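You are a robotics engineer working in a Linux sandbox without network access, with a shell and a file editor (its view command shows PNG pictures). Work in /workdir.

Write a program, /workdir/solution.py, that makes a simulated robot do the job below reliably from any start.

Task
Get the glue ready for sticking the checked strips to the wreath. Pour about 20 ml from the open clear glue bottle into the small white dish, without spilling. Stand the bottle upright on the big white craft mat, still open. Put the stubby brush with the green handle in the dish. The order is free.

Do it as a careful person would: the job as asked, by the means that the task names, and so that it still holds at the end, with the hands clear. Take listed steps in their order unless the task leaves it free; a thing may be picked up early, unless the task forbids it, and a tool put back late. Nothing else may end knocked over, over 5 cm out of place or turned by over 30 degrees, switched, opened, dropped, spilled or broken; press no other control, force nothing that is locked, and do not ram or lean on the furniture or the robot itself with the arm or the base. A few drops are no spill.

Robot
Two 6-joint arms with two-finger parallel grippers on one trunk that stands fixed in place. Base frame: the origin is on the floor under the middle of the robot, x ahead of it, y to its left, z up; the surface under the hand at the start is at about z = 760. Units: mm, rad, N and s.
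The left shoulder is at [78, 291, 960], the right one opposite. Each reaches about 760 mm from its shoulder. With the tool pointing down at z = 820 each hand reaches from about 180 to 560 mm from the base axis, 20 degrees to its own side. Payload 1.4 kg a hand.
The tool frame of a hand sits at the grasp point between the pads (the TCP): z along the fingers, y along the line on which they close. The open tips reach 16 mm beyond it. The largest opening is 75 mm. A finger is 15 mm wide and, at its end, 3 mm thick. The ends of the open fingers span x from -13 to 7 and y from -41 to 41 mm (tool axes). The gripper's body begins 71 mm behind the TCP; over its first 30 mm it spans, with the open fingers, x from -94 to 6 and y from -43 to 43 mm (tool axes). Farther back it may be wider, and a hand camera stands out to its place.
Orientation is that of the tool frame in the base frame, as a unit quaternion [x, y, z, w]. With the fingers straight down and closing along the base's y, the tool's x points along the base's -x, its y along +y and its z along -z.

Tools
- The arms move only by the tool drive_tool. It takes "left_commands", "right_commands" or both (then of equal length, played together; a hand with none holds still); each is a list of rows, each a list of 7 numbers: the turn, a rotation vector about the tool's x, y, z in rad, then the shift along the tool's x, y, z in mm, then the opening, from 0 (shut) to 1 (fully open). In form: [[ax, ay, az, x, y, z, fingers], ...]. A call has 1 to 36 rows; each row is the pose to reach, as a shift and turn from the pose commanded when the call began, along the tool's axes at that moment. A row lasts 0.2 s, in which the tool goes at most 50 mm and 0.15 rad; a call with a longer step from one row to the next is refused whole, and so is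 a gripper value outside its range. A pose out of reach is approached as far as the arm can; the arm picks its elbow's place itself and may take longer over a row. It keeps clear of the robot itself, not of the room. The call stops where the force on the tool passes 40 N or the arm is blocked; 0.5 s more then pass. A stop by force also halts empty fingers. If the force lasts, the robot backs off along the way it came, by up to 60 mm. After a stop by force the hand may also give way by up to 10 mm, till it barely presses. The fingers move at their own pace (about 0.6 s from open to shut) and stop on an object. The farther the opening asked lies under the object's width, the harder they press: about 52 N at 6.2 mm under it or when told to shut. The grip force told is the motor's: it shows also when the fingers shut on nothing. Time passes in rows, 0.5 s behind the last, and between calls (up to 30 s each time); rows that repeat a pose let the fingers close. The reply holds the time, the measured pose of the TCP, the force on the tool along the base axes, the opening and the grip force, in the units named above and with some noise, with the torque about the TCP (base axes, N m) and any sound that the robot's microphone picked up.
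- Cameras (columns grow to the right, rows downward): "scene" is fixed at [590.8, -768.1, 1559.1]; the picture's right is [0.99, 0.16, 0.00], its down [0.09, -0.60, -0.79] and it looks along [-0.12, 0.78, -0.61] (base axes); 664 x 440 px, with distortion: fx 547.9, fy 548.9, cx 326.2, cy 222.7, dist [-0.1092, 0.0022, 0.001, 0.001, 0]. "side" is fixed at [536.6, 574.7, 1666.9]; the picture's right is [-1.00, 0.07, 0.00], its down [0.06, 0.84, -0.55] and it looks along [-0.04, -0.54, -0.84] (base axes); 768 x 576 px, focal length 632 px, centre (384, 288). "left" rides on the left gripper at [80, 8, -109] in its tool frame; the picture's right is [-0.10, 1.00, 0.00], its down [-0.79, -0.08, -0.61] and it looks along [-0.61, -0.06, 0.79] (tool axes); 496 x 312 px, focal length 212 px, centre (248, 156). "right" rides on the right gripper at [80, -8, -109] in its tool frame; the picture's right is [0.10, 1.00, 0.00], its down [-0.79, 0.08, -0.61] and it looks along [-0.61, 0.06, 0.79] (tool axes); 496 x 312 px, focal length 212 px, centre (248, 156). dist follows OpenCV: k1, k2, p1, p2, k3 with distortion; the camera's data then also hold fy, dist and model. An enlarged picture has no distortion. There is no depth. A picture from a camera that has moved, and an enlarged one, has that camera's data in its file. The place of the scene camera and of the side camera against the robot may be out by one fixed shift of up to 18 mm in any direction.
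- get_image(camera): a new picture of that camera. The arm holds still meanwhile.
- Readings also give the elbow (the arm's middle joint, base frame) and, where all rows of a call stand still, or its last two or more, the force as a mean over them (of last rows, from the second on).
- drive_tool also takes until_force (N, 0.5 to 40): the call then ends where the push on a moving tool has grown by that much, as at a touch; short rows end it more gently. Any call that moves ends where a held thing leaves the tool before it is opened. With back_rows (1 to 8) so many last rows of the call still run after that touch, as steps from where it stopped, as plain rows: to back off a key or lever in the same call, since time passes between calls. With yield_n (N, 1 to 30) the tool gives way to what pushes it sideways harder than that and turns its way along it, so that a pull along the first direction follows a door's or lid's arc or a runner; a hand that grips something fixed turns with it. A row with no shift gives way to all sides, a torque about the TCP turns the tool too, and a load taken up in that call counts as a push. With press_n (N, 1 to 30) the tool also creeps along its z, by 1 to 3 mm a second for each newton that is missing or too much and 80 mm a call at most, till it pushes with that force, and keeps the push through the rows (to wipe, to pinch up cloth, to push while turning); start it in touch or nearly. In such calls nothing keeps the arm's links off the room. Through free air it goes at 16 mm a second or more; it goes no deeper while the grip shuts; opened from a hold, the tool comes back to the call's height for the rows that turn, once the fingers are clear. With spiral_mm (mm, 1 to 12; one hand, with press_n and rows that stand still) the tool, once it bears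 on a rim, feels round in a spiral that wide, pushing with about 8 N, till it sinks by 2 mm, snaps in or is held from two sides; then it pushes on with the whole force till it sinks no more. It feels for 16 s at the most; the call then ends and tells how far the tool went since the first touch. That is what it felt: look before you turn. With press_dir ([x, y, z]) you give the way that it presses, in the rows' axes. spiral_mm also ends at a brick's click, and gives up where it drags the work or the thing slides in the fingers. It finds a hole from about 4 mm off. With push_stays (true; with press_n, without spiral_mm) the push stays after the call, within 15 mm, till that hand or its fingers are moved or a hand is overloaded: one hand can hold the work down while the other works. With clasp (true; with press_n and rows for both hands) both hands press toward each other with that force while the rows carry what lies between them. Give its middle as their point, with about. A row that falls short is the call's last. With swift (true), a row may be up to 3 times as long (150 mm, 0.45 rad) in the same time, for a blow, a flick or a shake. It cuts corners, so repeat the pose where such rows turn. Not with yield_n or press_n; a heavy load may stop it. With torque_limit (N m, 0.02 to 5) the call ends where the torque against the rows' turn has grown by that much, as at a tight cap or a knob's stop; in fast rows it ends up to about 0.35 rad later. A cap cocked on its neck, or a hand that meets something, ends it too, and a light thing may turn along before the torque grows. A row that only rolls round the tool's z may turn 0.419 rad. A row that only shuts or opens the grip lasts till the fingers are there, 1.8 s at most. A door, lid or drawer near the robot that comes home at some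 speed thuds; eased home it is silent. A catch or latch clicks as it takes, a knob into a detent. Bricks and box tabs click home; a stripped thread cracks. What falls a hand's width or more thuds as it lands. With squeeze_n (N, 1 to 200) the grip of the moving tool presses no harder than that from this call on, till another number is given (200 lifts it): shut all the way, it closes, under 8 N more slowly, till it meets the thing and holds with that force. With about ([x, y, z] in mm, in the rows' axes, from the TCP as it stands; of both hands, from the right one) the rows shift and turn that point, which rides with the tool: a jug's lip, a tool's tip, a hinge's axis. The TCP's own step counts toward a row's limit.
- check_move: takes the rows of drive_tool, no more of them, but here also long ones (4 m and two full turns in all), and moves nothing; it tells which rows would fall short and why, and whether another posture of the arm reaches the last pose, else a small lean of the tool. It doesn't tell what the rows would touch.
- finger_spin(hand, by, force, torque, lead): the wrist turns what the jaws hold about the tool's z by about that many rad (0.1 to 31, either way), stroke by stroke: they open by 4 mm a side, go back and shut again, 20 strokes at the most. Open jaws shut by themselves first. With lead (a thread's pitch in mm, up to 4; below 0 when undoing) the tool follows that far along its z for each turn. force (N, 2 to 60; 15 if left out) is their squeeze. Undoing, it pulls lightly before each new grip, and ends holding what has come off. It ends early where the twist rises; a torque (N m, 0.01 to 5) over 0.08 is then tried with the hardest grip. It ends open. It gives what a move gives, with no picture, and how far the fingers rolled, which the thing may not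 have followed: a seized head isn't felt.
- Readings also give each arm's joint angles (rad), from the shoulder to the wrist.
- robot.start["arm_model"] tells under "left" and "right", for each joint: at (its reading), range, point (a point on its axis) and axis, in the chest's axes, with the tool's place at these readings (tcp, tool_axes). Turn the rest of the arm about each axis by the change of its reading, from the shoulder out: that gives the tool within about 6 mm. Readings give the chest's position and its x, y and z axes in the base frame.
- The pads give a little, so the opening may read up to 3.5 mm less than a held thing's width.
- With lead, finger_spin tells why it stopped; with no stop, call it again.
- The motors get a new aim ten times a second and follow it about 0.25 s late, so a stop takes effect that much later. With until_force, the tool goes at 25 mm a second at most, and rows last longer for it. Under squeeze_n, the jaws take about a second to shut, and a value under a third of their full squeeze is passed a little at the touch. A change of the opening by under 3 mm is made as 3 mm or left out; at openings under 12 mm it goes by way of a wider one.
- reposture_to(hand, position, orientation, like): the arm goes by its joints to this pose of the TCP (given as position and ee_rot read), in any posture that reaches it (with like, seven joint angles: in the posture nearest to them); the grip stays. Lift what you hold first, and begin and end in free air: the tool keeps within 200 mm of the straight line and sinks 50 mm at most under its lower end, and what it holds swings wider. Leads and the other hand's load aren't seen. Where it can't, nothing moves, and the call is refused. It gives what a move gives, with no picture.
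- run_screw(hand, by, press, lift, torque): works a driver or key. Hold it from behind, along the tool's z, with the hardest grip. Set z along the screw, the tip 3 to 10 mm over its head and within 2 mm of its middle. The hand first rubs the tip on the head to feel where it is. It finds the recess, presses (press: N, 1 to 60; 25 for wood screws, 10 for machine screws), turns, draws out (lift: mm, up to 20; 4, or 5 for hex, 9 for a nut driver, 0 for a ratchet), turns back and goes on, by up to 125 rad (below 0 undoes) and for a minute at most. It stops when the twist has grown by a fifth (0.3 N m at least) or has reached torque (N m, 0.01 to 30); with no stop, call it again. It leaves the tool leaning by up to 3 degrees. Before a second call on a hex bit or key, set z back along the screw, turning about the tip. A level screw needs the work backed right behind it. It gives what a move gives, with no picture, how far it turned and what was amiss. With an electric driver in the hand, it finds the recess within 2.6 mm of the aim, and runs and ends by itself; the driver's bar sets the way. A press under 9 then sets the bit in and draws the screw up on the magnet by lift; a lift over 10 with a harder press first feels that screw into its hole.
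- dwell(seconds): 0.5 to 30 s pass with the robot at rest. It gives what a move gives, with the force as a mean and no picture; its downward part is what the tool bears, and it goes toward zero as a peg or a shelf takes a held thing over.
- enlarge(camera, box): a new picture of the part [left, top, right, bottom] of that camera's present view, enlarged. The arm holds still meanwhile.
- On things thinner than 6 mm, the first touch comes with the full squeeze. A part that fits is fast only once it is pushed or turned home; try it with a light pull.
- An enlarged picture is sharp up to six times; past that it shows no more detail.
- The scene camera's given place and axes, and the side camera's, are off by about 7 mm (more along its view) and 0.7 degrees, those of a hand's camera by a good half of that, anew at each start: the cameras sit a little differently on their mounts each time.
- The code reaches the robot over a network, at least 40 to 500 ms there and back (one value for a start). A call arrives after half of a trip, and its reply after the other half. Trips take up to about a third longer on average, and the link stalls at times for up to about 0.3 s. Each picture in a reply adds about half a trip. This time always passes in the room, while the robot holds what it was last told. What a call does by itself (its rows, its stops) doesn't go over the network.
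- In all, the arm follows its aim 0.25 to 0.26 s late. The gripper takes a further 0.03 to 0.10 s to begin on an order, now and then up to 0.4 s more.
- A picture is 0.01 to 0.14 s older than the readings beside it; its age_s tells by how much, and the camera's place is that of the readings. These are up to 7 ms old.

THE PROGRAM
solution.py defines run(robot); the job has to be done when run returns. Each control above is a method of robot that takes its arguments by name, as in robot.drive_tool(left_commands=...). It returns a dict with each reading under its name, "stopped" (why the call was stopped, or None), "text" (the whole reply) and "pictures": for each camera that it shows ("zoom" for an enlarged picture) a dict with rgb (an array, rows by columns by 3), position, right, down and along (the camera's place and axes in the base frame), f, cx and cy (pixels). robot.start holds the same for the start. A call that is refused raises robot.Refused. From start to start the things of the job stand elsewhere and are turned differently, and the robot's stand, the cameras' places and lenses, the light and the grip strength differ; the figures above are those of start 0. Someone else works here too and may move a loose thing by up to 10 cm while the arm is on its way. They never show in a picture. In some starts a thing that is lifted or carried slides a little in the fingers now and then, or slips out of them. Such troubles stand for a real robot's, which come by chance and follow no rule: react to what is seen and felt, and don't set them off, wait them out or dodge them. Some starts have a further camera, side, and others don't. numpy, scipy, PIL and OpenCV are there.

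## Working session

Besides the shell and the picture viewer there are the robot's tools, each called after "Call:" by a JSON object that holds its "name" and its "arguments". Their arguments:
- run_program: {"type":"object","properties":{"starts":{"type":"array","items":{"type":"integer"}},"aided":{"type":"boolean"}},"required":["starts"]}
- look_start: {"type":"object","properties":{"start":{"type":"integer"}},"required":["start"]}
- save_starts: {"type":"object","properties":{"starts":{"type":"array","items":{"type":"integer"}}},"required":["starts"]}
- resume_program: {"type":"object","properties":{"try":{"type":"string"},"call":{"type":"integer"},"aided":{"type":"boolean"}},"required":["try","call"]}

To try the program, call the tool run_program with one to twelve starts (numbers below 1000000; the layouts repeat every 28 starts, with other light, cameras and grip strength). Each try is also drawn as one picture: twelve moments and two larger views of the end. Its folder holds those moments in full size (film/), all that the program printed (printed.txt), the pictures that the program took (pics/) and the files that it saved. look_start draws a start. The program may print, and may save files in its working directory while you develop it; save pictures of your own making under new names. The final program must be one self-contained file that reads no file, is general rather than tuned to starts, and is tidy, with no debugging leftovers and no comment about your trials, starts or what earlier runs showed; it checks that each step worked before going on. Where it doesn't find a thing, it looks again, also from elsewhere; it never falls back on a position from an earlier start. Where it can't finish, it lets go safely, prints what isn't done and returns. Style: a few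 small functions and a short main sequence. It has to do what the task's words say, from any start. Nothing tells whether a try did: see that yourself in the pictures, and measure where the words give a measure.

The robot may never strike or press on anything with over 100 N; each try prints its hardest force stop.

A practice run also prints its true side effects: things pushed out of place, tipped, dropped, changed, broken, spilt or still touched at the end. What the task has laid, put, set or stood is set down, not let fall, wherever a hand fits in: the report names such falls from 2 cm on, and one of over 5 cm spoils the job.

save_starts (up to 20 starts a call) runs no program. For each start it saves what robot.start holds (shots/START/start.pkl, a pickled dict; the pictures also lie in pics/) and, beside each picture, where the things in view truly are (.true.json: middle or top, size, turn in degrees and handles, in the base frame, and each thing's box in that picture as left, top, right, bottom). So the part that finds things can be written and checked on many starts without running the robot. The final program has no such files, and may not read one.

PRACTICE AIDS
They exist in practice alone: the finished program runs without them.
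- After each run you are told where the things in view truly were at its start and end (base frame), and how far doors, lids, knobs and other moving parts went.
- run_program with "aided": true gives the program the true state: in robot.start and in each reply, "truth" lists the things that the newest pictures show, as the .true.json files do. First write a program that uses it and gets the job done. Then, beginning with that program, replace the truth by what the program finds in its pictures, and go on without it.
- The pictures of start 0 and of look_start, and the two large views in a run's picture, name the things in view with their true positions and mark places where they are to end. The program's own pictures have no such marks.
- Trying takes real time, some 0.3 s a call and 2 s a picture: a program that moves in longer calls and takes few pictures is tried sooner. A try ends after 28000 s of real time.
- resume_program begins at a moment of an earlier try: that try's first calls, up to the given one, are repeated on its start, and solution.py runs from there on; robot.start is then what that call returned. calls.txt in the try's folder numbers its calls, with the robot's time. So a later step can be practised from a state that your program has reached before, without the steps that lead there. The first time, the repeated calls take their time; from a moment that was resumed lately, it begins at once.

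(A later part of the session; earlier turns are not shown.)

```bash
cd /workdir && wc -l src/*.py && cat mk.sh ed.py dev.py res.py && cat src/a_geometry.py src/c_arm.py
```

```text
  137 src/a_geometry.py
  245 src/b_vision.py
  275 src/c_arm.py
  312 src/d_steps.py
   44 src/e_main.py
 1013 total
#!/bin/bash
cd /workdir; cat src/[a-e]_*.py > sol.py; cat sol.py dev.py > solution.py
def sub(f,a,b):
    f='/workdir/src/'+f;s=open(f).read();assert s.count(a)==1,(s.count(a),a);open(f,'w').write(s.replace(a,b))
def redo(f,start,end,new):
    f='/workdir/src/'+f;s=open(f).read();i=s.index(start);j=s.index(end,i+1) if end else len(s);open(f,'w').write(s[:i]+new+s[j:])


# ---- development logging
import time as _time, traceback as _tb, builtins as _bi, re as _re
np.set_printoptions(precision=1, suppress=True, linewidth=200)
_log = []
def _l(*a, end='\n'): _log.append(' '.join(map(str, a)) + end)
def print(*a): _bi.print(*a); _l(*a)
class _Spy:
    def __init__(s, robot): s._r = robot; s.start = robot.start; s.n = 0; s.Refused = robot.Refused; s.t = 0; s.last = {}
    def __getattr__(s, name):
        def call(**kw):
            r = getattr(s._r, name)(**kw); s.n += 1; s.t = r.get('time', s.t)
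            if name == 'drive_tool':
                side = [k for k in kw if k.endswith('_commands')][0][:-9]
                extra = [l for l in r['text'].split('\n') if l and not l.startswith(('left_', 'right_', 'chest', 'time', 'right joints', 'left joints'))]
                extra = [_re.sub(r'stopped in row (\d+) .*changed by as much.*', r'STOP\1', e).replace('hand out of reach, approached as far as the arm can', 'LIMIT') for e in extra]
                _l(f"{s.n} t{s.t:.0f} {side[0]} {len(kw[side+'_commands'])}r", np.array(r[side+'_position']).round().astype(int), 'F', np.array(r[side+'_ft_force']).round().astype(int), 'w', r[side+'_gripper_width'], *[f'{k[:5]}={v}' for k, v in kw.items() if 'commands' not in k], *[e[:200] for e in extra], end='')
            else:
                tr = {t['name']: t for t in r.get('truth', [])}
                now = {n: f"{n.split()[-1]}{np.array(tr[n]['centre']).astype(int)}/{tr[n]['yaw']:.0f}/{tr[n]['tilt']}" for n in ('tacky glue bottle', 'glue dish', 'stubby brush', 'glue bottle cap', 'craft mat') if n in tr}
                _l(f"{s.n} {name} {kw.get('camera')}", *[v for n, v in now.items() if s.last.get(n) != v or name == 'enlarge' and 'cap' not in n]); s.last.update(now)
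            return r
        return call
_play = Arm.play
def _p(s, poses, **kw):
    try: return _play(s, poses, **kw)
    finally: _l(' err', (origin(s.pose) - origin(poses[-1])).round().astype(int), f"{np.degrees(Rotation.from_matrix(s.pose[:3,:3].T@poses[-1][:3,:3]).magnitude()):.1f}d")
Arm.play = _p
def _d(f): return 'None' if f is None else f"{origin(f)} lean{np.degrees(f[:2,2])} yaw{np.degrees(np.arctan2(f[1,0],f[0,0])):.0f}"
def _wrap(name, show):
    fn = globals()[name]
    def w(*a, **k):
        out = fn(*a, **k); _l('>', name, show(out, *a)); return out
    w.__name__ = name; globals()[name] = w
_wrap('locate', lambda o, p, ol, g, *a: f"{ol.__name__[:-8]} {o[1]:.2f} {_d(o[0])}")
_wrap('find_brush', lambda o, *a: f"{o[1]:.2f} {_d(o[0])}")
_wrap('find_mat', lambda o, *a: f"{o[1]:.2f} {_d(o[0])}")
_wrap('gauge', lambda o, *a: f'{o[0]:.2f} {o[1]:.1f}')
_wrap('measure_glue', lambda o, *a: f'{o:.1f} ml')
_wrap('check_hold', lambda o, arm, *a: f'{o} grip at {origin(arm.hold)} pitch {np.degrees(np.arcsin(-arm.hold[2,2])):.1f}')
_wrap('draw_brush_out', lambda o, *a: '')
_wrap('brush_is_in_dish', lambda o, *a: f'{o}')
_wrap('bottle_is_on_mat', lambda o, b: f"{o} inside {(MAT_SIZE / 2 - np.abs(origin(inv(b.things['mat']) @ b.things['bottle'])[:2])).min():.0f}")
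_wrap('plan_bottle', lambda o, *a: f"{o[0].side} pitch {np.degrees(np.arcsin(-o[1][2,2])):.0f} camup {o[1][2,0]>0} {None if o[2] is None else origin(o[2])}")
FINDERS.update(brush=(find_brush, FINDERS['brush'][1]), mat=(find_mat, FINDERS['mat'][1]))
_tip = tip_bottle
def tip_bottle(b, a, pour, tilts):
    if 1 < len(tilts) < 40: _l('> tip', pour, f'{max(tilts):.1f} x{sum(np.array(tilts)==max(tilts))}')
    return _tip(b, a, pour, tilts)
_mg = measure_glue
def measure_glue(b, picture, dish):
    o = _mg(b, picture, dish)
    if o > 8:
        arm = next(a for a in b.arms if a.held); b.robot.dwell(seconds=5); p, d = b.sight(arm, 'dish', 24); _mg(b, p, d)
    return o
_sight = Bench.sight
def _s(s, arm, name, reach):
    o = _sight(s, arm, name, reach); _l('> offset', s.offset, f'view {s.view(arm, name, arm.pose[None])[0]:.2f}'); return o
Bench.sight = _s
_hover = Bench.hover
def _h(s, arm, name, ways, body, cost=0):
    k = _hover(s, arm, name, ways, body, cost); _l('> hover', name, arm.side, k, (PINCHES if len(ways) == len(PINCHES) else DRAWS)[k] if name == 'brush' else '', 'ease', s.ease(arm, s.place(name) @ ways[k], body)); return k
Bench.hover = _h
_run = run
def run(robot):
    spy = _Spy(robot)
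    def zoom(name, r, half):
        for camn in ('side', 'scene'):
            c = spy.start['pictures'].get(camn); T = {t['name']: t for t in r.get('truth', [])}
            if c is None or name not in T: continue
            u, v = project(c, np.array(T[name]['centre'])); H, W = c['rgb'].shape[:2]; h = half * H / 440; w = h * W / H
            u = np.clip(u, w, W - w); v = np.clip(v, h, H - h); _l('zoom', name)
            spy.enlarge(camera=camn, box=[int(u - w), int(v - h), int(u + w), int(v + h)])
    try:
        zoom('tacky glue bottle', robot.start, 37)
        _run(spy)
        if 'truth' in robot.start:
            r = spy.get_image(camera='scene'); zoom('tacky glue bottle', r, 37); zoom('glue dish', r, 37)
    except Exception: print(_tb.format_exc())
    open('log.txt', 'w').write(_re.sub(r' +', ' ', ''.join(_log)).replace('[ ', '[').replace(' ]', ']').replace(' lean[0. 0.]', ''))

_run0 = _run
def _run(spy):
    pics = {}
    for c in 'scene', 'left', 'right':
        r = spy.get_image(camera=c); pics.update(r['pictures'])
    spy.start = {**spy.dwell(seconds=.5), 'pictures': pics}
    bench = Bench(spy)
    for step in STEPS:
        if not attempt(bench, step): print('Not done:', step.__name__)
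STEPS = put_brush, clear_hands
"""Pours 20 ml of glue into the dish, stands the bottle on the mat and puts the brush in the dish.

Lengths are in mm. A pose is a 4 x 4 frame, and a hold is the tool's frame within a thing's frame.
"""
import cv2
import numpy as np
from numpy.linalg import inv, norm
from scipy import ndimage, optimize
from scipy.spatial.transform import Rotation

X, Y, Z = np.eye(3)
TABLE = 760.
PORTION = 20.
BOTTLE_RADIUS, BOTTLE_HEIGHT, PURPLE_BAND = 22.5, 116., 66.
BOTTLE_PROFILE = [82, 94, 98, 104.5, 107], [22.5, 19.6, 18, 12, 10.2]
DISH_RADIUS, DISH_HEIGHT = 37.3, 28.5
MAT_SIZE = np.array([638., 429.])
CLUTTER_HEIGHT, CAP_HEIGHT = 28., 38.

SHOULDERS = {'left': np.array([60., 300, 960]), 'right': np.array([60., -300, 960])}
UPPER_ARM, FOREARM, WRIST, ELBOW_OFFSET = 264., 252.2, 74., .2402
JOINT_RANGE = np.array([[-2.5, -1.536, .035, -1.536, -1.536, -2.059], [2.5, 2.059, 3.054, 1.536, 1.536, 2.059]])
CROSSBAR_MIDDLE, CROSSBAR_HALF = np.array([45., 0, 827]), np.array([115., 436, 37])
WIDE_OPEN, SAG = 75., 6.


class Trouble(Exception):
    """A step did not work."""


# ---------------------------------------------------------------- frames and kinematics

def at(position):
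    """Frames that only shift."""
    frame = np.tile(np.eye(4), np.shape(position)[:-1] + (1, 1))
    frame[..., :3, 3] = position
    return frame


def turn(axis, degrees):
    """Frames that only turn."""
    frame = np.tile(np.eye(4), (np.size(degrees), 1, 1))
    frame[:, :3, :3] = Rotation.from_rotvec(np.outer(np.radians(degrees), axis)).as_matrix()
    return frame.reshape(np.shape(degrees) + (4, 4))


def origin(frame):
    return frame[..., :3, 3]


def carry(frame, points):
    """Points of a frame in the coordinates that the frame is given in."""
    return points @ np.swapaxes(frame[..., :3, :3], -1, -2) + origin(frame)[..., None, :]


def lifted(poses, *heights):
    """Each of the poses at each of the heights above it."""
    return at(np.outer(heights, Z)) @ poses[..., None, :, :]


def bearing(angle):
    return np.stack([np.cos(angle), np.sin(angle), np.zeros_like(angle)], -1)


def mesh(*axes):
    """Every combination of the values, one to a row."""
    return np.stack(np.meshgrid(*axes, indexing='ij'), -1).reshape(-1, len(axes))


def inverse(side, tool):
    """Joint angles for tool poses, and the play left to the limits (mm of reach, 0.01 rad of a joint)."""
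    x, y, z = (tool[..., :3, k] for k in range(3))
    hand = origin(tool) - 166.3 * z - 44 * x - SHOULDERS[side]
    yaw = np.arctan2(hand[..., 1], hand[..., 0])
    out = bearing(yaw)
    swing = np.arcsin(np.clip(z[..., 1] * out[..., 0] - z[..., 0] * out[..., 1], -1, 1))
    dip = (np.arctan2(-z[..., 2], (z * out).sum(-1)) + 2) % (2 * np.pi) - 2
    ahead = norm(hand[..., :2], axis=-1) - 20 - WRIST * np.cos(dip)
    above = hand[..., 2] + WRIST * np.sin(dip)
    span = np.hypot(ahead, above)
    bend = np.arccos(np.clip((span ** 2 - UPPER_ARM ** 2 - FOREARM ** 2) / (2 * UPPER_ARM * FOREARM), -1, 1))
    lift = np.arctan2(ahead, above) - np.arctan2(FOREARM * np.sin(bend), UPPER_ARM + FOREARM * np.cos(bend))
    under = -np.sin(dip)[..., None] * out - np.cos(dip)[..., None] * Z
    roll = np.arctan2(-(y * under).sum(-1), (x * under).sum(-1))
    elbow = bend + ELBOW_OFFSET
    joints = np.stack([yaw, lift, elbow, dip + np.pi / 2 - lift - elbow, swing, roll], -1)
    play = 100 * np.minimum(joints - JOINT_RANGE[0], JOINT_RANGE[1] - joints).min(-1)
    return joints, np.minimum(play, UPPER_ARM + FOREARM - span)


def forward(side, joints):
    """Tool poses for joint angles, and the middles of six balls round the elbow, forearm and wrist."""
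    yaw, lift, bend, flex, swing, roll = np.moveaxis(joints, -1, 0)
    out = bearing(yaw)

    def link(lean):
        return np.sin(lean)[..., None] * out + np.cos(lean)[..., None] * Z

    elbow = SHOULDERS[side] + 20 * out + UPPER_ARM * link(lift)
    wrist = elbow + FOREARM * link(lift + bend - ELBOW_OFFSET)
    lean = lift + bend + flex
    hand = wrist + WRIST * link(lean)
    tool = (at(hand) @ turn(Z, np.degrees(yaw)) @ turn(Y, np.degrees(lean)) @ turn(X, -np.degrees(swing))
            @ turn(Z, np.degrees(roll)) @ at([44, 0, 166.3]))
    forearm = [wrist + share * (elbow - wrist) for share in (0, .3, .65, 1)]
    return tool, np.stack([hand, hand + 58 * link(lean - np.pi / 2), *forearm], -2)


def hand_balls(opening):
    """Rows of x, y, z and radius that fill the hand, the four at the fingertips first."""
    finger = np.array([[-3, 3, 10, 7], [-5, 8, -12, 13], [-8, 13, -45, 17], [-35, 10, -40, 16],
                       [-65, 9, -52, 13], [-90, 9, -52, 12]]) + [0, opening / 2, 0, 0]
    half = np.vstack([finger, [[-15, 27, -82, 26], [-72, 27, -82, 26]]])
    middle = [[-44, 0, -115, 34], [25, 0, -113, 12], [55, 0, -113, 12], [86, 0, -118, 21]]
    return np.vstack([np.hstack([half, half * [1, -1, 1, 1]]).reshape(-1, 4), middle])


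def from_crossbar(points):
    """How far points are from the bar that carries the robot's shoulders."""
    return norm(np.maximum(np.abs(points - CROSSBAR_MIDDLE) - CROSSBAR_HALF, 0), axis=-1)


def between(start, goal):
    """Close-set poses along the straight way."""
    share = np.linspace(0, 1, 200)
    twist = Rotation.from_matrix(start[:3, :3].T @ goal[:3, :3]).as_rotvec()
    return at(share[:, None] * (origin(goal) - origin(start))) @ start @ turn(twist, np.degrees(share))


def paced(path, stride):
    """Thins close-set poses to steps of at most this many mm, with a radian counting as 350."""
    steps = inv(path[:-1]) @ path[1:]
    length = np.cumsum(np.maximum(norm(origin(steps), axis=1), 350 * Rotation.from_matrix(steps[:, :3, :3]).magnitude()))
    marks = np.linspace(0, length[-1], int(length[-1] / stride) + 2)[1:]
    return path[1:][np.searchsorted(length, marks - 1e-9)]


# ---------------------------------------------------------------- the arms and what they have seen

GRIP_WIDTHS = {'bottle': (34, 50), 'brush': (8, 36)}
THING_BALLS = {'bottle': np.array([[0, 0, 20, 23], [0, 0, 50, 23], [0, 0, 80, 22], [0, 0, 106, 12]]),
               'brush': np.array([[-8, 0, 7, 14], [18, 0, 7, 14], [42, 0, 7, 14]]),
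               'dish': np.c_[DISH_RADIUS * bearing(np.arange(12) * np.pi / 6) + DISH_HEIGHT * Z, np.ones(12)]}


def loaded_hand(name, hold):
    thing = THING_BALLS[name]
    return np.vstack([hand_balls(GRIP_WIDTHS[name][1] - 5), np.c_[carry(inv(hold), thing[:, :3]), thing[:, 3]]])


def liking(ease):
    """More ease is better, but ever less so."""
    return np.minimum(ease, 25 * np.tanh(ease / 25))


class Arm:
    """One arm: its measured pose, the pose it was last told, what it holds, and the poses it could not reach."""

    def __init__(self, robot, side):
        self.robot, self.side = robot, side
        self.opening, self.held, self.hold, self.taken_at, self.balks = WIDE_OPEN, None, None, None, []
        self.read(robot.start)
        self.aim, picture = self.pose, robot.start['pictures'][side]
        self.camera = {**picture, 'position': origin(inv(self.pose) @ at(picture['position'])),
                       **{axis: picture[axis] @ self.pose[:3, :3] for axis in ('right', 'down', 'along')}}

    def read(self, reply):
        self.pose = at(reply[f'{self.side}_position'])
        self.pose[:3, :3] = Rotation.from_quat(reply[f'{self.side}_ee_rot']).as_matrix()
        self.width = reply[f'{self.side}_gripper_width']

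    def here(self):
        """The measured place with the told axes; starting every move from it takes out the sag."""
        return at(origin(self.pose) - origin(self.aim)) @ self.aim

    def play(self, poses, **options):
        """Drives through the poses in one call, and tells whether the last was reached."""
        steps = inv(self.here()) @ poses
        rows = np.c_[Rotation.from_matrix(steps[:, :3, :3]).as_rotvec(), origin(steps), [self.opening / WIDE_OPEN] * len(steps)]
        reply = self.robot.drive_tool(**{f'{self.side}_commands': rows.tolist()}, **options)
        self.read(reply)
        miss, limited = inv(poses[-1]) @ self.pose, 'out of reach' in reply['text']
        astray = Rotation.from_matrix(miss[:3, :3]).magnitude() > np.radians(4) and not limited
        self.aim = self.pose if 'until_force' not in options and (reply['stopped'] or astray) else poses[-1]
        if self.held and self.width < GRIP_WIDTHS[self.held][0]:
            name, self.held = self.held, None
            raise Trouble(f'the {name} left the fingers')
        arrived = not reply['stopped'] and norm(origin(miss)) < (16 if limited else 50)
        if limited and not arrived and not reply['stopped']:
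            self.balks.append(poses[-1])
        return arrived

    def follow(self, path, stride):
        poses = paced(path, stride)
        for part in np.array_split(poses, len(poses) // 25 + 1):
            if not self.play(part):
                raise Trouble(f'the {self.side} arm was held up')

    def glide(self, goal, stride=15):
        self.follow(between(self.here(), goal), stride)

    def settle(self, goal, tolerance, stride=10):
        """Goes straight to the goal and nudges the tool till the readings agree."""
        for _ in range(4):
            self.glide(goal, stride)
            if norm(origin(self.pose) - origin(goal)) < tolerance:
                return

    def rise(self, height):
        """Lifts a lower tool straight up to this height over the table, as far as the arm can."""
        lack = TABLE + height - origin(self.pose)[2]
        if lack > 20:
            self.play(paced(between(self.here(), at(lack * Z) @ self.here()), 12))

    def touch_down(self, depth):
        """Lowers the tool, by this depth at most, till it bears on something twice at the same height."""
        start, sunk = self.here(), -99
        for force in 6, 9, 9, 11, 13, 15, 17:
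            self.play(paced(between(self.here(), at(-max(depth, sunk + 45) * Z) @ start), 4), until_force=force)
            before, sunk = sunk, (origin(start) - origin(self.pose))[2]
            if sunk > depth:
                break
            if sunk < before + 2.5 and (sunk > 8 or force > 12):
                return
        raise Trouble('nothing was felt under the hand')

    def open(self, opening=WIDE_OPEN):
        self.opening, self.held = opening, None
        self.play(self.here()[None])

    def grip(self, name, hold):
        self.opening = 0
        self.play(self.here()[None], squeeze_n=25)
        narrowest, widest = GRIP_WIDTHS[name]
        if not narrowest < self.width < widest:
            raise Trouble(f'the fingers missed the {name}')
        self.held, self.hold, self.taken_at = name, hold, self.here() @ inv(hold)

    def look(self):
        return self.robot.get_image(camera=self.side)['pictures'][self.side]

    def body(self):
        """Balls that fill the hand and what it holds."""
        return loaded_hand(self.held, self.hold) if self.held else hand_balls(self.opening)


class Bench:
    """The robot and its chart of the table. The hands find the charted things shifted by the offset."""

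    def __init__(self, robot):
        self.robot = robot
        self.arms = [Arm(robot, side) for side in SHOULDERS]
        self.things, self.obstacles, self.offset, self.eye = {}, {}, np.zeros(3), np.zeros(3)
        self.poured, self.dry_floor, self.lookout, self.misses = 0., None, None, 0

    def place(self, name):
        return at(self.offset) @ self.things[name]

    def ease(self, arm, tools, body, floor=-50):
        """The mm that each tool pose leaves to the joints' limits, the robot, the table and what is on it."""
        joints, play = inverse(arm.side, tools)
        for balk in arm.balks:
            play = np.minimum(play, norm((tools - balk) @ [0, 0, 100, 1], axis=-1) - 30)
        within = play > 0
        if not within.any():
            return play - 20
        centres = np.hstack([carry(tools[within], body[:, :3]), forward(arm.side, joints[within])[1]])
        radii = np.r_[body[:, 3], 34, 40, 42, 34, 34, 45]
        fingertips, forearm = np.arange(len(radii)) < 4, np.arange(len(radii)) >= len(radii) - 3
        charted = centres - self.offset
        height = charted[..., 2] - TABLE
        gaps = [from_crossbar(centres) - 5 * fingertips, height - floor, height + 50 * fingertips]
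        gaps += [norm((centres - shoulder)[..., :2], axis=-1) - 50 + 500 * forearm for shoulder in SHOULDERS.values()]
        for name, (distance, top) in self.obstacles.items():
            above = height - top + 70 * fingertips * (name == 'clutter')
            gaps.append(np.hypot(look_up(distance, charted), np.maximum(above, 0)))
        gaps = np.vstack([(np.array(gaps) - radii).min(-1), 1.5 * play[within]])
        play = play - 20
        play[within] = -4 * np.logaddexp.reduce(-gaps / 4)
        return play

    def view(self, arm, name, tools):
        """The share of the thing that the hand camera would see from each tool pose."""
        marks, body = carry(inv(tools) @ self.place(name), THING_BALLS[name][:, :3]), arm.body()
        middle = np.array([arm.camera['cx'], arm.camera['cy']])
        seen = (np.abs(project(arm.camera, marks) - middle) < middle - 16).all(-1)
        for share in np.linspace(.3, 1, 20):
            points = arm.camera['position'] + share * (marks - arm.camera['position'])
            seen &= (norm(points[..., None, :] - body[:, :3], axis=-1) > body[:, 3]).all(-1)
            seen &= from_crossbar(carry(tools, points)) > 6
        return seen.mean(-1)

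    def viewpoint(self, arm, name, near):
        """The tool pose round about this one that shows the thing best."""
        shifts = mesh(np.arange(-60, 61, 15), np.arange(-60, 61, 15), [0, 20])
        tools = at(shifts) @ near
        safety = 3 * np.minimum(self.ease(arm, tools, arm.body()), 10)
        return tools[(80 * self.view(arm, name, tools) + safety - norm(shifts, axis=1) / 3).argmax()]

    def travel(self, arm, goal):
        """Takes the tool to the goal by the joints, bending the way round whatever is near."""
        share = np.linspace(0, 1, 241)[:, None, None]
        bulges = np.random.default_rng(0).normal(size=(500, 6)) * np.linspace(0, .7, 500)[:, None]
        start, end = inverse(arm.side, arm.here())[0], inverse(arm.side, goal)[0]
        ways = start + share * (end - start) + 4 * share * (1 - share) * bulges
        tools = forward(arm.side, ways[::10])[0]
        ease = self.ease(arm, tools, arm.body(), CAP_HEIGHT if arm.held else BOTTLE_HEIGHT)
        if arm.held == 'bottle':
            ease = np.minimum(ease, 3 * (58 - np.degrees(np.arccos(np.clip((tools @ inv(arm.hold))[..., 2, 2], -1, 1)))))
        slack = 100 * share[::10, 0]
        lack = (np.minimum(np.minimum(ease[0] + slack, ease[-1] + slack[::-1]), 30) - ease).max(0)
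        best = (lack + 8 * norm(bulges, axis=1)).argmin()
        if lack[best] > 25:
            raise Trouble(f'the {arm.side} arm has no clear way')
        arm.follow(forward(arm.side, ways[:, best])[0], 25 if arm.held else 36)

    def park(self, arm):
        """Swings an empty arm up and back beside its shoulder, out of the cameras' sight."""
        rest = forward(arm.side, np.array([1.9 * np.sign(SHOULDERS[arm.side][1]), -.2, 2, 1.15, 0, 0]))[0]
        if not arm.held and norm(origin(arm.pose) - origin(rest)) > 40:
            arm.rise(180)
            self.travel(arm, rest)

    def fixed_views(self):
        for arm in self.arms:
            self.park(arm)
        for camera in sorted({'scene', 'side'} & set(self.robot.start['pictures'])):
            yield self.robot.get_image(camera=camera)['pictures'][camera]

    def hand_views(self):
        for arm in self.arms:
            outward = np.sign(SHOULDERS[arm.side][1])
            for yaw in [] if arm.held else [.9, .2, -.5]:
                self.travel(arm, forward(arm.side, np.array([outward * yaw, .15, 1.35, 1.4, 0, 0]))[0])
                yield arm.look()
            self.park(arm)

    def survey(self, *names):
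        """Finds the things and charts the table, with the hand cameras too if the fixed ones aren't sure."""
        pictures, frames, sureness, thorough = [], [], [], self.misses % 3 == 2
        for views in self.fixed_views, self.hand_views:
            for picture in views():
                found = [FINDERS[name][0](picture) for name in names]
                pictures.append(picture)
                frames.append([frame for frame, _ in found])
                sureness.append([score / FINDERS[name][1] for name, (_, score) in zip(names, found)])
                if min(sureness[-1]) > 1.25 and not thorough:
                    break
            missing = [name for name, sure in zip(names, np.max(sureness, 0)) if sure < 1]
            if not missing and not thorough:
                break
        for arm in self.arms:
            self.park(arm)
        if missing:
            raise Trouble(f'the {missing[0]} was not found')
        main = np.min(sureness, 1).argmax()
        self.things = {name: frames[main if sureness[main][k] >= 1 else np.argmax(sureness, 0)[k]][k] for k, name in enumerate(names)}
        trusted = not self.misses and np.allclose(self.eye, pictures[main]['position'])
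        self.offset, self.eye = SAG * Z + trusted * self.offset * (X + Y), pictures[main]['position']
        self.obstacles = {'clutter': (distance_from(find_clutter(pictures[main])), CLUTTER_HEIGHT)}
        self.chart_caps(pictures[main])

    def chart_caps(self, picture):
        caps = find_caps(picture)
        for name, middle, radius in ('bottle', 0, 25), ('dish', 0, 45), ('brush', 18, 38):
            if name in self.things:
                caps &= norm(GROUND - origin(self.things[name] @ at(middle * X)), axis=-1) > radius
        known = self.obstacles.get('caps', (np.inf,))[0]
        self.obstacles['caps'] = np.minimum(known, distance_from(caps) - 5), CAP_HEIGHT

    def sight(self, arm, name, reach):
        """Finds a thing again with the hand camera; gives the picture and the thing's frame in it."""
        picture, expected = arm.look(), self.place(name)
        if name == 'brush':
            frame, score = find_brush(picture, self.offset[2])
        else:
            frame, score = locate(picture, bottle_outline if name == 'bottle' else dish_outline, expected, (reach, reach, 24), 7)
        least, anchor = {'bottle': (.55, PURPLE_BAND), 'dish': (.65, DISH_HEIGHT), 'brush': (.45, 0)}[name]
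        if score < least or norm(origin(frame) - origin(expected)) > 1.5 * reach:
            self.misses += 1
            raise Trouble(f'the {name} is not where it was seen')
        shift = origin(frame @ at(anchor * Z)) - origin(expected @ at(anchor * Z))
        moved = shift * (X + Y) * (norm((self.offset + shift)[:2]) > 42)
        self.offset = self.offset + shift - moved
        if name == 'bottle':
            self.offset[2] = np.clip(self.offset[2], SAG - 12, SAG + 16)
        self.things[name] = at(-self.offset) @ frame if name == 'brush' else at(moved) @ self.things[name]
        if not arm.held and reach > 40:
            self.chart_caps({**picture, 'position': picture['position'] - self.offset})
        return picture, frame

    def rate(self, arm, name, ways, body):
        """The ease and the merit of each way, given as a row of tool poses in the thing's frame."""
        tools = self.place(name) @ ways
        ease = self.ease(arm, tools, body).min(1)
        return ease, liking(ease) + 20 * self.view(arm, name, tools[:, :3]).mean(1)

    def hover(self, arm, name, ways, body, cost=0):
        """Takes the best way to its first pose and looks, till the choice stands; gives the way's number."""
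        choice = None
        for _ in range(4):
            ease, merit = self.rate(arm, name, ways, body)
            merit -= cost
            if choice is not None and (ease[choice] > 12 or merit[choice] > merit.max() - 3):
                break
            choice = merit.argmax()
            self.travel(arm, self.viewpoint(arm, name, self.place(name) @ ways[choice, 0]))
            self.sight(arm, name, 52)
        self.misses = 0
        if ease[choice] < -14:
            raise Trouble(f'the {name} is out of reach')
        return choice
```

```bash
cd /workdir && cat src/b_vision.py
```

```text
# ---------------------------------------------------------------- pictures

CELL = 2.
GROUND = mesh(np.arange(-100, 1100, CELL), np.arange(-1000, 1000, CELL), [TABLE]).reshape(600, 1000, 3)


def blur(image, sigma):
    return cv2.GaussianBlur(image, (0, 0), sigma)


def project(picture, points):
    """Column and row of points in a picture."""
    rays = points - picture['position']
    depth = np.maximum(rays @ picture['along'], 1)
    x, y = rays @ picture['right'] / depth, rays @ picture['down'] / depth
    k1, k2 = picture.get('dist', (0, 0))[:2]
    square = np.minimum(x * x + y * y, 2)
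    bulge = 1 + k1 * square + k2 * square ** 2
    return np.stack([picture['cx'] - .5 + picture['f'] * x * bulge,
                     picture['cy'] - .5 + picture.get('fy', picture['f']) * y * bulge], -1)


def sample(image, pixels):
    """The image's values at pixels given as column and row; not a number outside it."""
    count = pixels.size // 2
    block = np.resize(pixels.astype(np.float32), (count // 1024 + 1, 1024, 2))
    values = cv2.remap(image, block, None, cv2.INTER_LINEAR, borderValue=(np.nan,) * 4)
    return values.reshape(-1, *image.shape[2:])[:count].reshape(pixels.shape[:-1] + image.shape[2:])


def shades(picture, sigma=.7):
    """Lightness, greenness and warmth as logarithms, so that light and colour cast only add a constant."""
    red, green, blue = np.moveaxis(np.log(blur(picture['rgb'].astype(np.float32), sigma) + 12), -1, 0)
    return np.dstack([(red + green + blue) / 3, green - (red + blue) / 2, red - blue])


def edges(picture, sigma):
    """Edge directions as doubled angles, faint edges counting nearly as much as strong ones; and purple lines on white."""
    light, green, warm = cv2.split(shades(picture, max(.6, sigma / 2)))
    slopes = [cv2.Sobel(layer, cv2.CV_32F, 1, 0) + 1j * cv2.Sobel(layer, cv2.CV_32F, 0, 1)
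              for layer in (light / 8, blur(green, sigma) * 3 / 8)]
    doubled, energy = sum(s * s for s in slopes), sum(np.abs(s) ** 2 for s in slopes)
    scale = np.sqrt(blur(energy, sigma) * blur(energy, 3 * sigma)) + (.012 / max(1, sigma / 1.2)) ** 2
    gaudy = np.maximum(np.maximum(green - np.median(green), np.abs(warm - np.median(warm)) / 3) - .12, 0)
    purple = blur(np.clip((blur(green - 3 * gaudy, 3 * sigma) - green) * 12, -.5, 1), sigma)
    return np.dstack([blur(doubled.real, sigma) / scale, blur(doubled.imag, sigma) / scale, purple])


def arc(radius, height, span, count, weight=1.):
    """Radius, height, angle from the viewer and weight of points on a level arc, as the outlines give them."""
    return radius, height, np.radians(span) * (2 * np.arange(count) + 1 - count) / count, weight


def dish_outline(away, above):
    return [arc(DISH_RADIUS, DISH_HEIGHT, 180, 36)]


def bottle_outline(away, above):
    """What shows of the bottle from so far away and above; from overhead it is rings, with no further ring outside."""
    def brim(angle, weight=1., beyond=0):
        lean, leans = np.arctan2(22 - away * np.cos(angle), above - 90), [-.01, .01, .22, .26, .32, .7, .8]
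        return (np.interp(lean, leans, [22, 22.5, 22.5, 19.6, 18.6, 18, 12]) + beyond,
                np.interp(lean, leans, [1.5, 82, 82, 94, 97, 98, 104.5]), angle, weight)

    def sides(heights):
        radius, upper, lower = (np.interp(heights + step, *BOTTLE_PROFILE) for step in (0, .5, -.5))
        graze = np.arccos(np.clip((radius + (upper - lower) * (above - heights)) / away, -1, 1))
        return [(radius, heights, graze, 1.), (radius, heights, -graze, 1.)]

    steepness = np.median((above - 90) / np.maximum(away, 1))
    if steepness > 2.3:
        around = np.arange(28) * np.pi / 14
        return [brim(around, 2), brim(around[::2], -1.3, 1.9), brim(around[1::2], -1.3, 3.1),
                arc(10.2, BOTTLE_HEIGHT, 180, 20, 1.5), arc(9.2, 106, 180, 10)]
    shoulder = [brim(np.radians(np.linspace(100, 260, 17)))] if steepness > .33 else sides(np.linspace(86, 113, 8))
    return [*shoulder, *sides(np.linspace(8, 80, 7)), arc(22.6, PURPLE_BAND, 80, 14), arc(21.5, 1.5, 70, 6),
            arc(10.2, BOTTLE_HEIGHT, 180, 10)]


def likeness(picture, field, outline, frames):
    """How well a round thing's outline lies on the picture's edges, for each of its frames."""
    eye = np.einsum('nji,nj->ni', frames[:, :3, :3], picture['position'] - origin(frames))
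    away = norm(eye[:, :2], axis=1, keepdims=True)
    parts = [np.broadcast_arrays(*part, away)[:4] for part in outline(away, eye[:, 2:])]
    radius, height, angle, weight = np.concatenate(parts, -1)
    angle = angle + np.arctan2(eye[:, 1:2], eye[:, :1])
    pixels, further = (project(picture, carry(frames, radius[..., None] * bearing(angle + step) + height[..., None] * Z))
                       for step in (0, .002))
    along = weight * np.exp(2j * np.angle((further - pixels) @ [1, 1j]))
    match = (sample(field, pixels) * np.stack([-along.real, -along.imag, 2 * (height == PURPLE_BAND)], -1)).sum(-1)
    return np.nansum(match, 1) / np.maximum(np.isfinite(match).sum(1), .6 * match.shape[1])


def locate(picture, outline, guess, reach, lean=0.):
    """The best frame of a round thing within reach (x, y, z) and lean (degrees) of the guess, and its likeness."""
    middle = at(np.concatenate([np.ravel(part[1]) for part in outline(*np.full((2, 1, 1), 200.))]).mean() * Z)
    scale = picture['f'] / norm(origin(guess @ middle) - picture['position'])
    limits, random = np.r_[reach, lean, lean] + 1e-9, np.random.default_rng(0)

    def frames(steps):
        frame = at(steps[:, :3])
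        frame[:, :3, :3] = Rotation.from_rotvec(np.c_[steps[:, 3:], 0 * steps[:, 0]], degrees=True).as_matrix()
        return guess @ middle @ frame @ inv(middle)

    def scores(steps, field):
        parts = np.array_split(steps.reshape(-1, 5), steps.size // 20000 + 1)
        fits = np.concatenate([likeness(picture, field, outline, frames(part)) for part in parts])
        return fits.reshape(steps.shape[:-1]) - (steps / limits) ** 2 @ [0, 0, .15, .05, .05]

    pitch = 4 if max(reach) > 30 else 2
    axes = [step * np.arange(-(half // step), half // step + 1) for half, step in zip(reach, (pitch, pitch, 4))]
    steps = mesh(*axes, [0.], [0.])
    coarse = scores(steps, edges(picture, max(1, .4 * pitch * scale))).reshape([len(axis) for axis in axes])
    best = steps[np.argsort(-np.where(coarse == ndimage.maximum_filter(coarse, 3), coarse, coarse - .1), None)[:24]]
    for width, count in (1.1, 24), (.7, 8), (.45, 3):
        field = edges(picture, max(1, width * scale))
        for _ in range(6):
            tries = best[:count, None] + random.normal(size=(1000 // count, 5)) * 3 * width * random.random((1000 // count, 1)) ** 2
            tries = np.clip(np.hstack([best[:count, None], tries]), -limits, limits)
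            fits = scores(tries, field)
            best = tries[np.arange(count), fits.argmax(1)][np.argsort(-fits.max(1))]
    return frames(best)[0], fits.max()


def top_view(picture, height):
    """The shades over GROUND at this height above it: zero for bare table, and -2 out of sight."""
    view = sample(shades(picture), project(picture, GROUND + height * Z))
    light, green = view[..., 0], ndimage.uniform_filter(np.nan_to_num(view[..., 1]), 7)
    near = (np.abs(GROUND[..., :2] - [450, 0]) < [250, 450]).all(-1) & np.isfinite(light)
    near = near if near.any() else np.isfinite(light)
    lit = near & (light > np.percentile(light[near], 90) - .6)
    bare = lit & (green < np.percentile(green[lit], 40))
    return cv2.split(np.nan_to_num(view - np.median(view[bare], axis=0), nan=-2))


def look_up(chart, points):
    """The values of a chart over GROUND under the points."""
    cells = np.clip((points[..., :2] - GROUND[0, 0, :2]) / CELL + .5, 0, np.array(chart.shape[:2]) - 1).astype(int)
    return chart[cells[..., 0], cells[..., 1]]


def distance_from(mask):
    return CELL * np.minimum(cv2.distanceTransform((~mask).astype(np.uint8), cv2.DIST_L2, 5), 500)


def find_clutter(picture):
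    """Where anything but smooth table or mat is seen, or nothing at all."""
    light, green, warm = top_view(picture, 2)
    rough = blur(np.abs(light - blur(light, 3)), 3)
    plain = (light > -1) & (np.abs(blur(green, 2)) < .09) & (np.abs(blur(warm, 2)) < .16)
    return ~plain | (rough > .012 + 2 * np.median(rough[plain]))


def find_caps(picture):
    """Where small white things stand on the table."""
    light, green, warm = top_view(picture, 10)
    white = blur(np.where(light > -.7, np.clip(green, -.01, .045), np.float32(.045)), 2.5)
    ring = np.abs(np.hypot(*np.ogrid[-16:17, -16:17]) - 15) < .5
    around = (cv2.dilate(white, ring.astype(np.uint8)) + 2 * cv2.filter2D(white, -1, ring / ring.sum())) / 3
    return (white - around > .02) & (blur(light, 2) > -.5) & (blur(np.abs(warm), 2) < .12)


def find_mat(picture):
    """The mat's frame, with x along its length, and how well a pale oblong of its size fits there."""
    light, green, warm = top_view(picture, 2)
    green = blur(green, 2)
    plain = (light > -.6) & (np.abs(warm) < .25) & (np.abs(green) < .09)
    pale = np.where(plain, np.clip((green - .022) / .012, -1, 1), np.float32(0))[::2, ::2]
    ahead = np.float32((norm(GROUND[..., :2], axis=-1) < 900) & (GROUND[..., 0] > 400))[::2, ::2]
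    size = (MAT_SIZE / 4).astype(int)
    best = 0, None
    for angle in range(0, 180, 2):
        warp = cv2.getRotationMatrix2D((250, 150), angle, 1) + [[0, 0, 0], [0, 0, 100]]
        turned = cv2.warpAffine(pale, warp, (500, 500))
        inner, whole, outer = (cv2.boxFilter(turned, -1, (size + rim).tolist(), normalize=False) for rim in (-16, 0, 16))
        fits = whole + 3 * (2 * whole - inner - outer)
        _, fit, _, cell = cv2.minMaxLoc(fits * cv2.warpAffine(ahead, warp, (500, 500)))
        column, row = (cv2.invertAffineTransform(warp) @ [*cell, 1]).round().astype(int)
        if fit > best[0]:
            best = fit, at(GROUND[2 * row, 2 * column]) @ turn(Z, 90 - angle)
    return best[1], best[0] / size.prod()


def brush_colours(picture, height):
    """Where the teal of the brush's handle is seen, and where the straw of its bristles."""
    _, green, warm = top_view(picture, height)
    return (green > .13) & (warm < -.8 * green) & (warm > -2.4 * green), (warm > .06) & (warm + green > .19) & (warm < 3.5 * green)


def behind_crossbar(eye, points):
    """Whether the crossbar comes between the eye and the points."""
    levels = CROSSBAR_MIDDLE[2] + CROSSBAR_HALF[2] * np.array([-1, 0, 1])
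    passing = [points + (eye - points) * (level - points[..., 2:]) / (eye - points)[..., 2:] for level in levels]
    return from_crossbar(np.array(passing)).min(0) < 8


def find_brush(picture, height=0.):
    """The brush's frame (under its handle, x toward the bristles) and how well its colours fit there."""
    teal, straw = brush_colours(picture, height + 7)
    hidden = .3 * (behind_crossbar(picture['position'], GROUND) & (GROUND[..., 0] > 80))
    chart = blur(np.dstack([np.maximum(teal, hidden), np.maximum(straw, hidden), teal | straw]), 1.2)
    plan = mesh(np.arange(-25, 60, 4), np.arange(-22, 23, 4), [0])
    along, across = plan[:, 0], np.abs(plan[:, 1])
    parts = np.c_[(np.abs(along) < 20) & (across < 15 - .2 * np.abs(along)), (np.abs(along - 39) < 15) & (across < 15),
                  (np.abs(along - 17) > 40) | (across > 20)]
    frames = [at([0, 0, TABLE])[None]]
    for colour, middle in (teal, 0), (straw, 39):
        blobs = ndimage.label(colour)[0]
        for blob in np.flatnonzero(np.abs(np.bincount(blobs.ravel()) * CELL ** 2 - 1300) < 1100):
            frames.append(at(GROUND[blobs == blob].mean(0)) @ turn(Z, np.arange(0, 360, 8)) @ at(-middle * X))
    frames, nudges = np.vstack(frames), mesh(*[np.arange(-3, 4)] * 3)
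    for step in 3, 1.5, .7, 0:
        handle, bristles, outside = (look_up(chart, carry(frames, plan)) * parts / parts.sum(0)).sum(1).T
        fits = .55 * (handle + np.minimum(bristles, 4 * handle)) - outside
        best = frames[fits.argmax()]
        frames = best @ at(step * nudges * (X + Y) + 17 * X) @ turn(Z, 2 * step * nudges[:, 2]) @ at(-17 * X)
    return at(height * Z) @ best, fits.max()


def find_bottle(picture):
    return locate(picture, bottle_outline, at([450, 0, TABLE]), (380, 600, 0))


def find_dish(picture):
    return locate(picture, dish_outline, at([450, 0, TABLE]), (380, 600, 0))


FINDERS = {'bottle': (find_bottle, .5), 'dish': (find_dish, .8), 'mat': (find_mat, .5), 'brush': (find_brush, .5)}


def gauge(picture, dish):
    """How much whiter the dish's floor is than its wall, and the ml it holds if glue covers that floor."""
    way = np.arange(-20, 22, .25)
    depth = np.maximum(way, 0)
    radius = 23 + np.minimum(way, 0) + .52 * depth
    sight = origin(dish) - picture['position']
    spokes = bearing(np.arctan2(sight[1], sight[0]) + np.radians(np.arange(-80, 81, 2)))[:, None]
    points = carry(dish, radius[:, None] * spokes + (4.5 + depth[:, None]) * Z)
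    white = sample(shades(picture), project(picture, points)) @ [1, 0, -3]
    steps = np.nan_to_num(white[:, :-12] - white[:, 12:])
    shore = np.median(way[6 + steps.argmax(1)][np.isfinite(white[:, -1])])
    volumes = np.cumsum(np.pi * radius ** 2 * np.gradient(depth)) / 1000
    return np.nanmean(white[:, way < -2]) - np.nanmedian(white[:, way > 17]), np.interp(shore, way, volumes)
```

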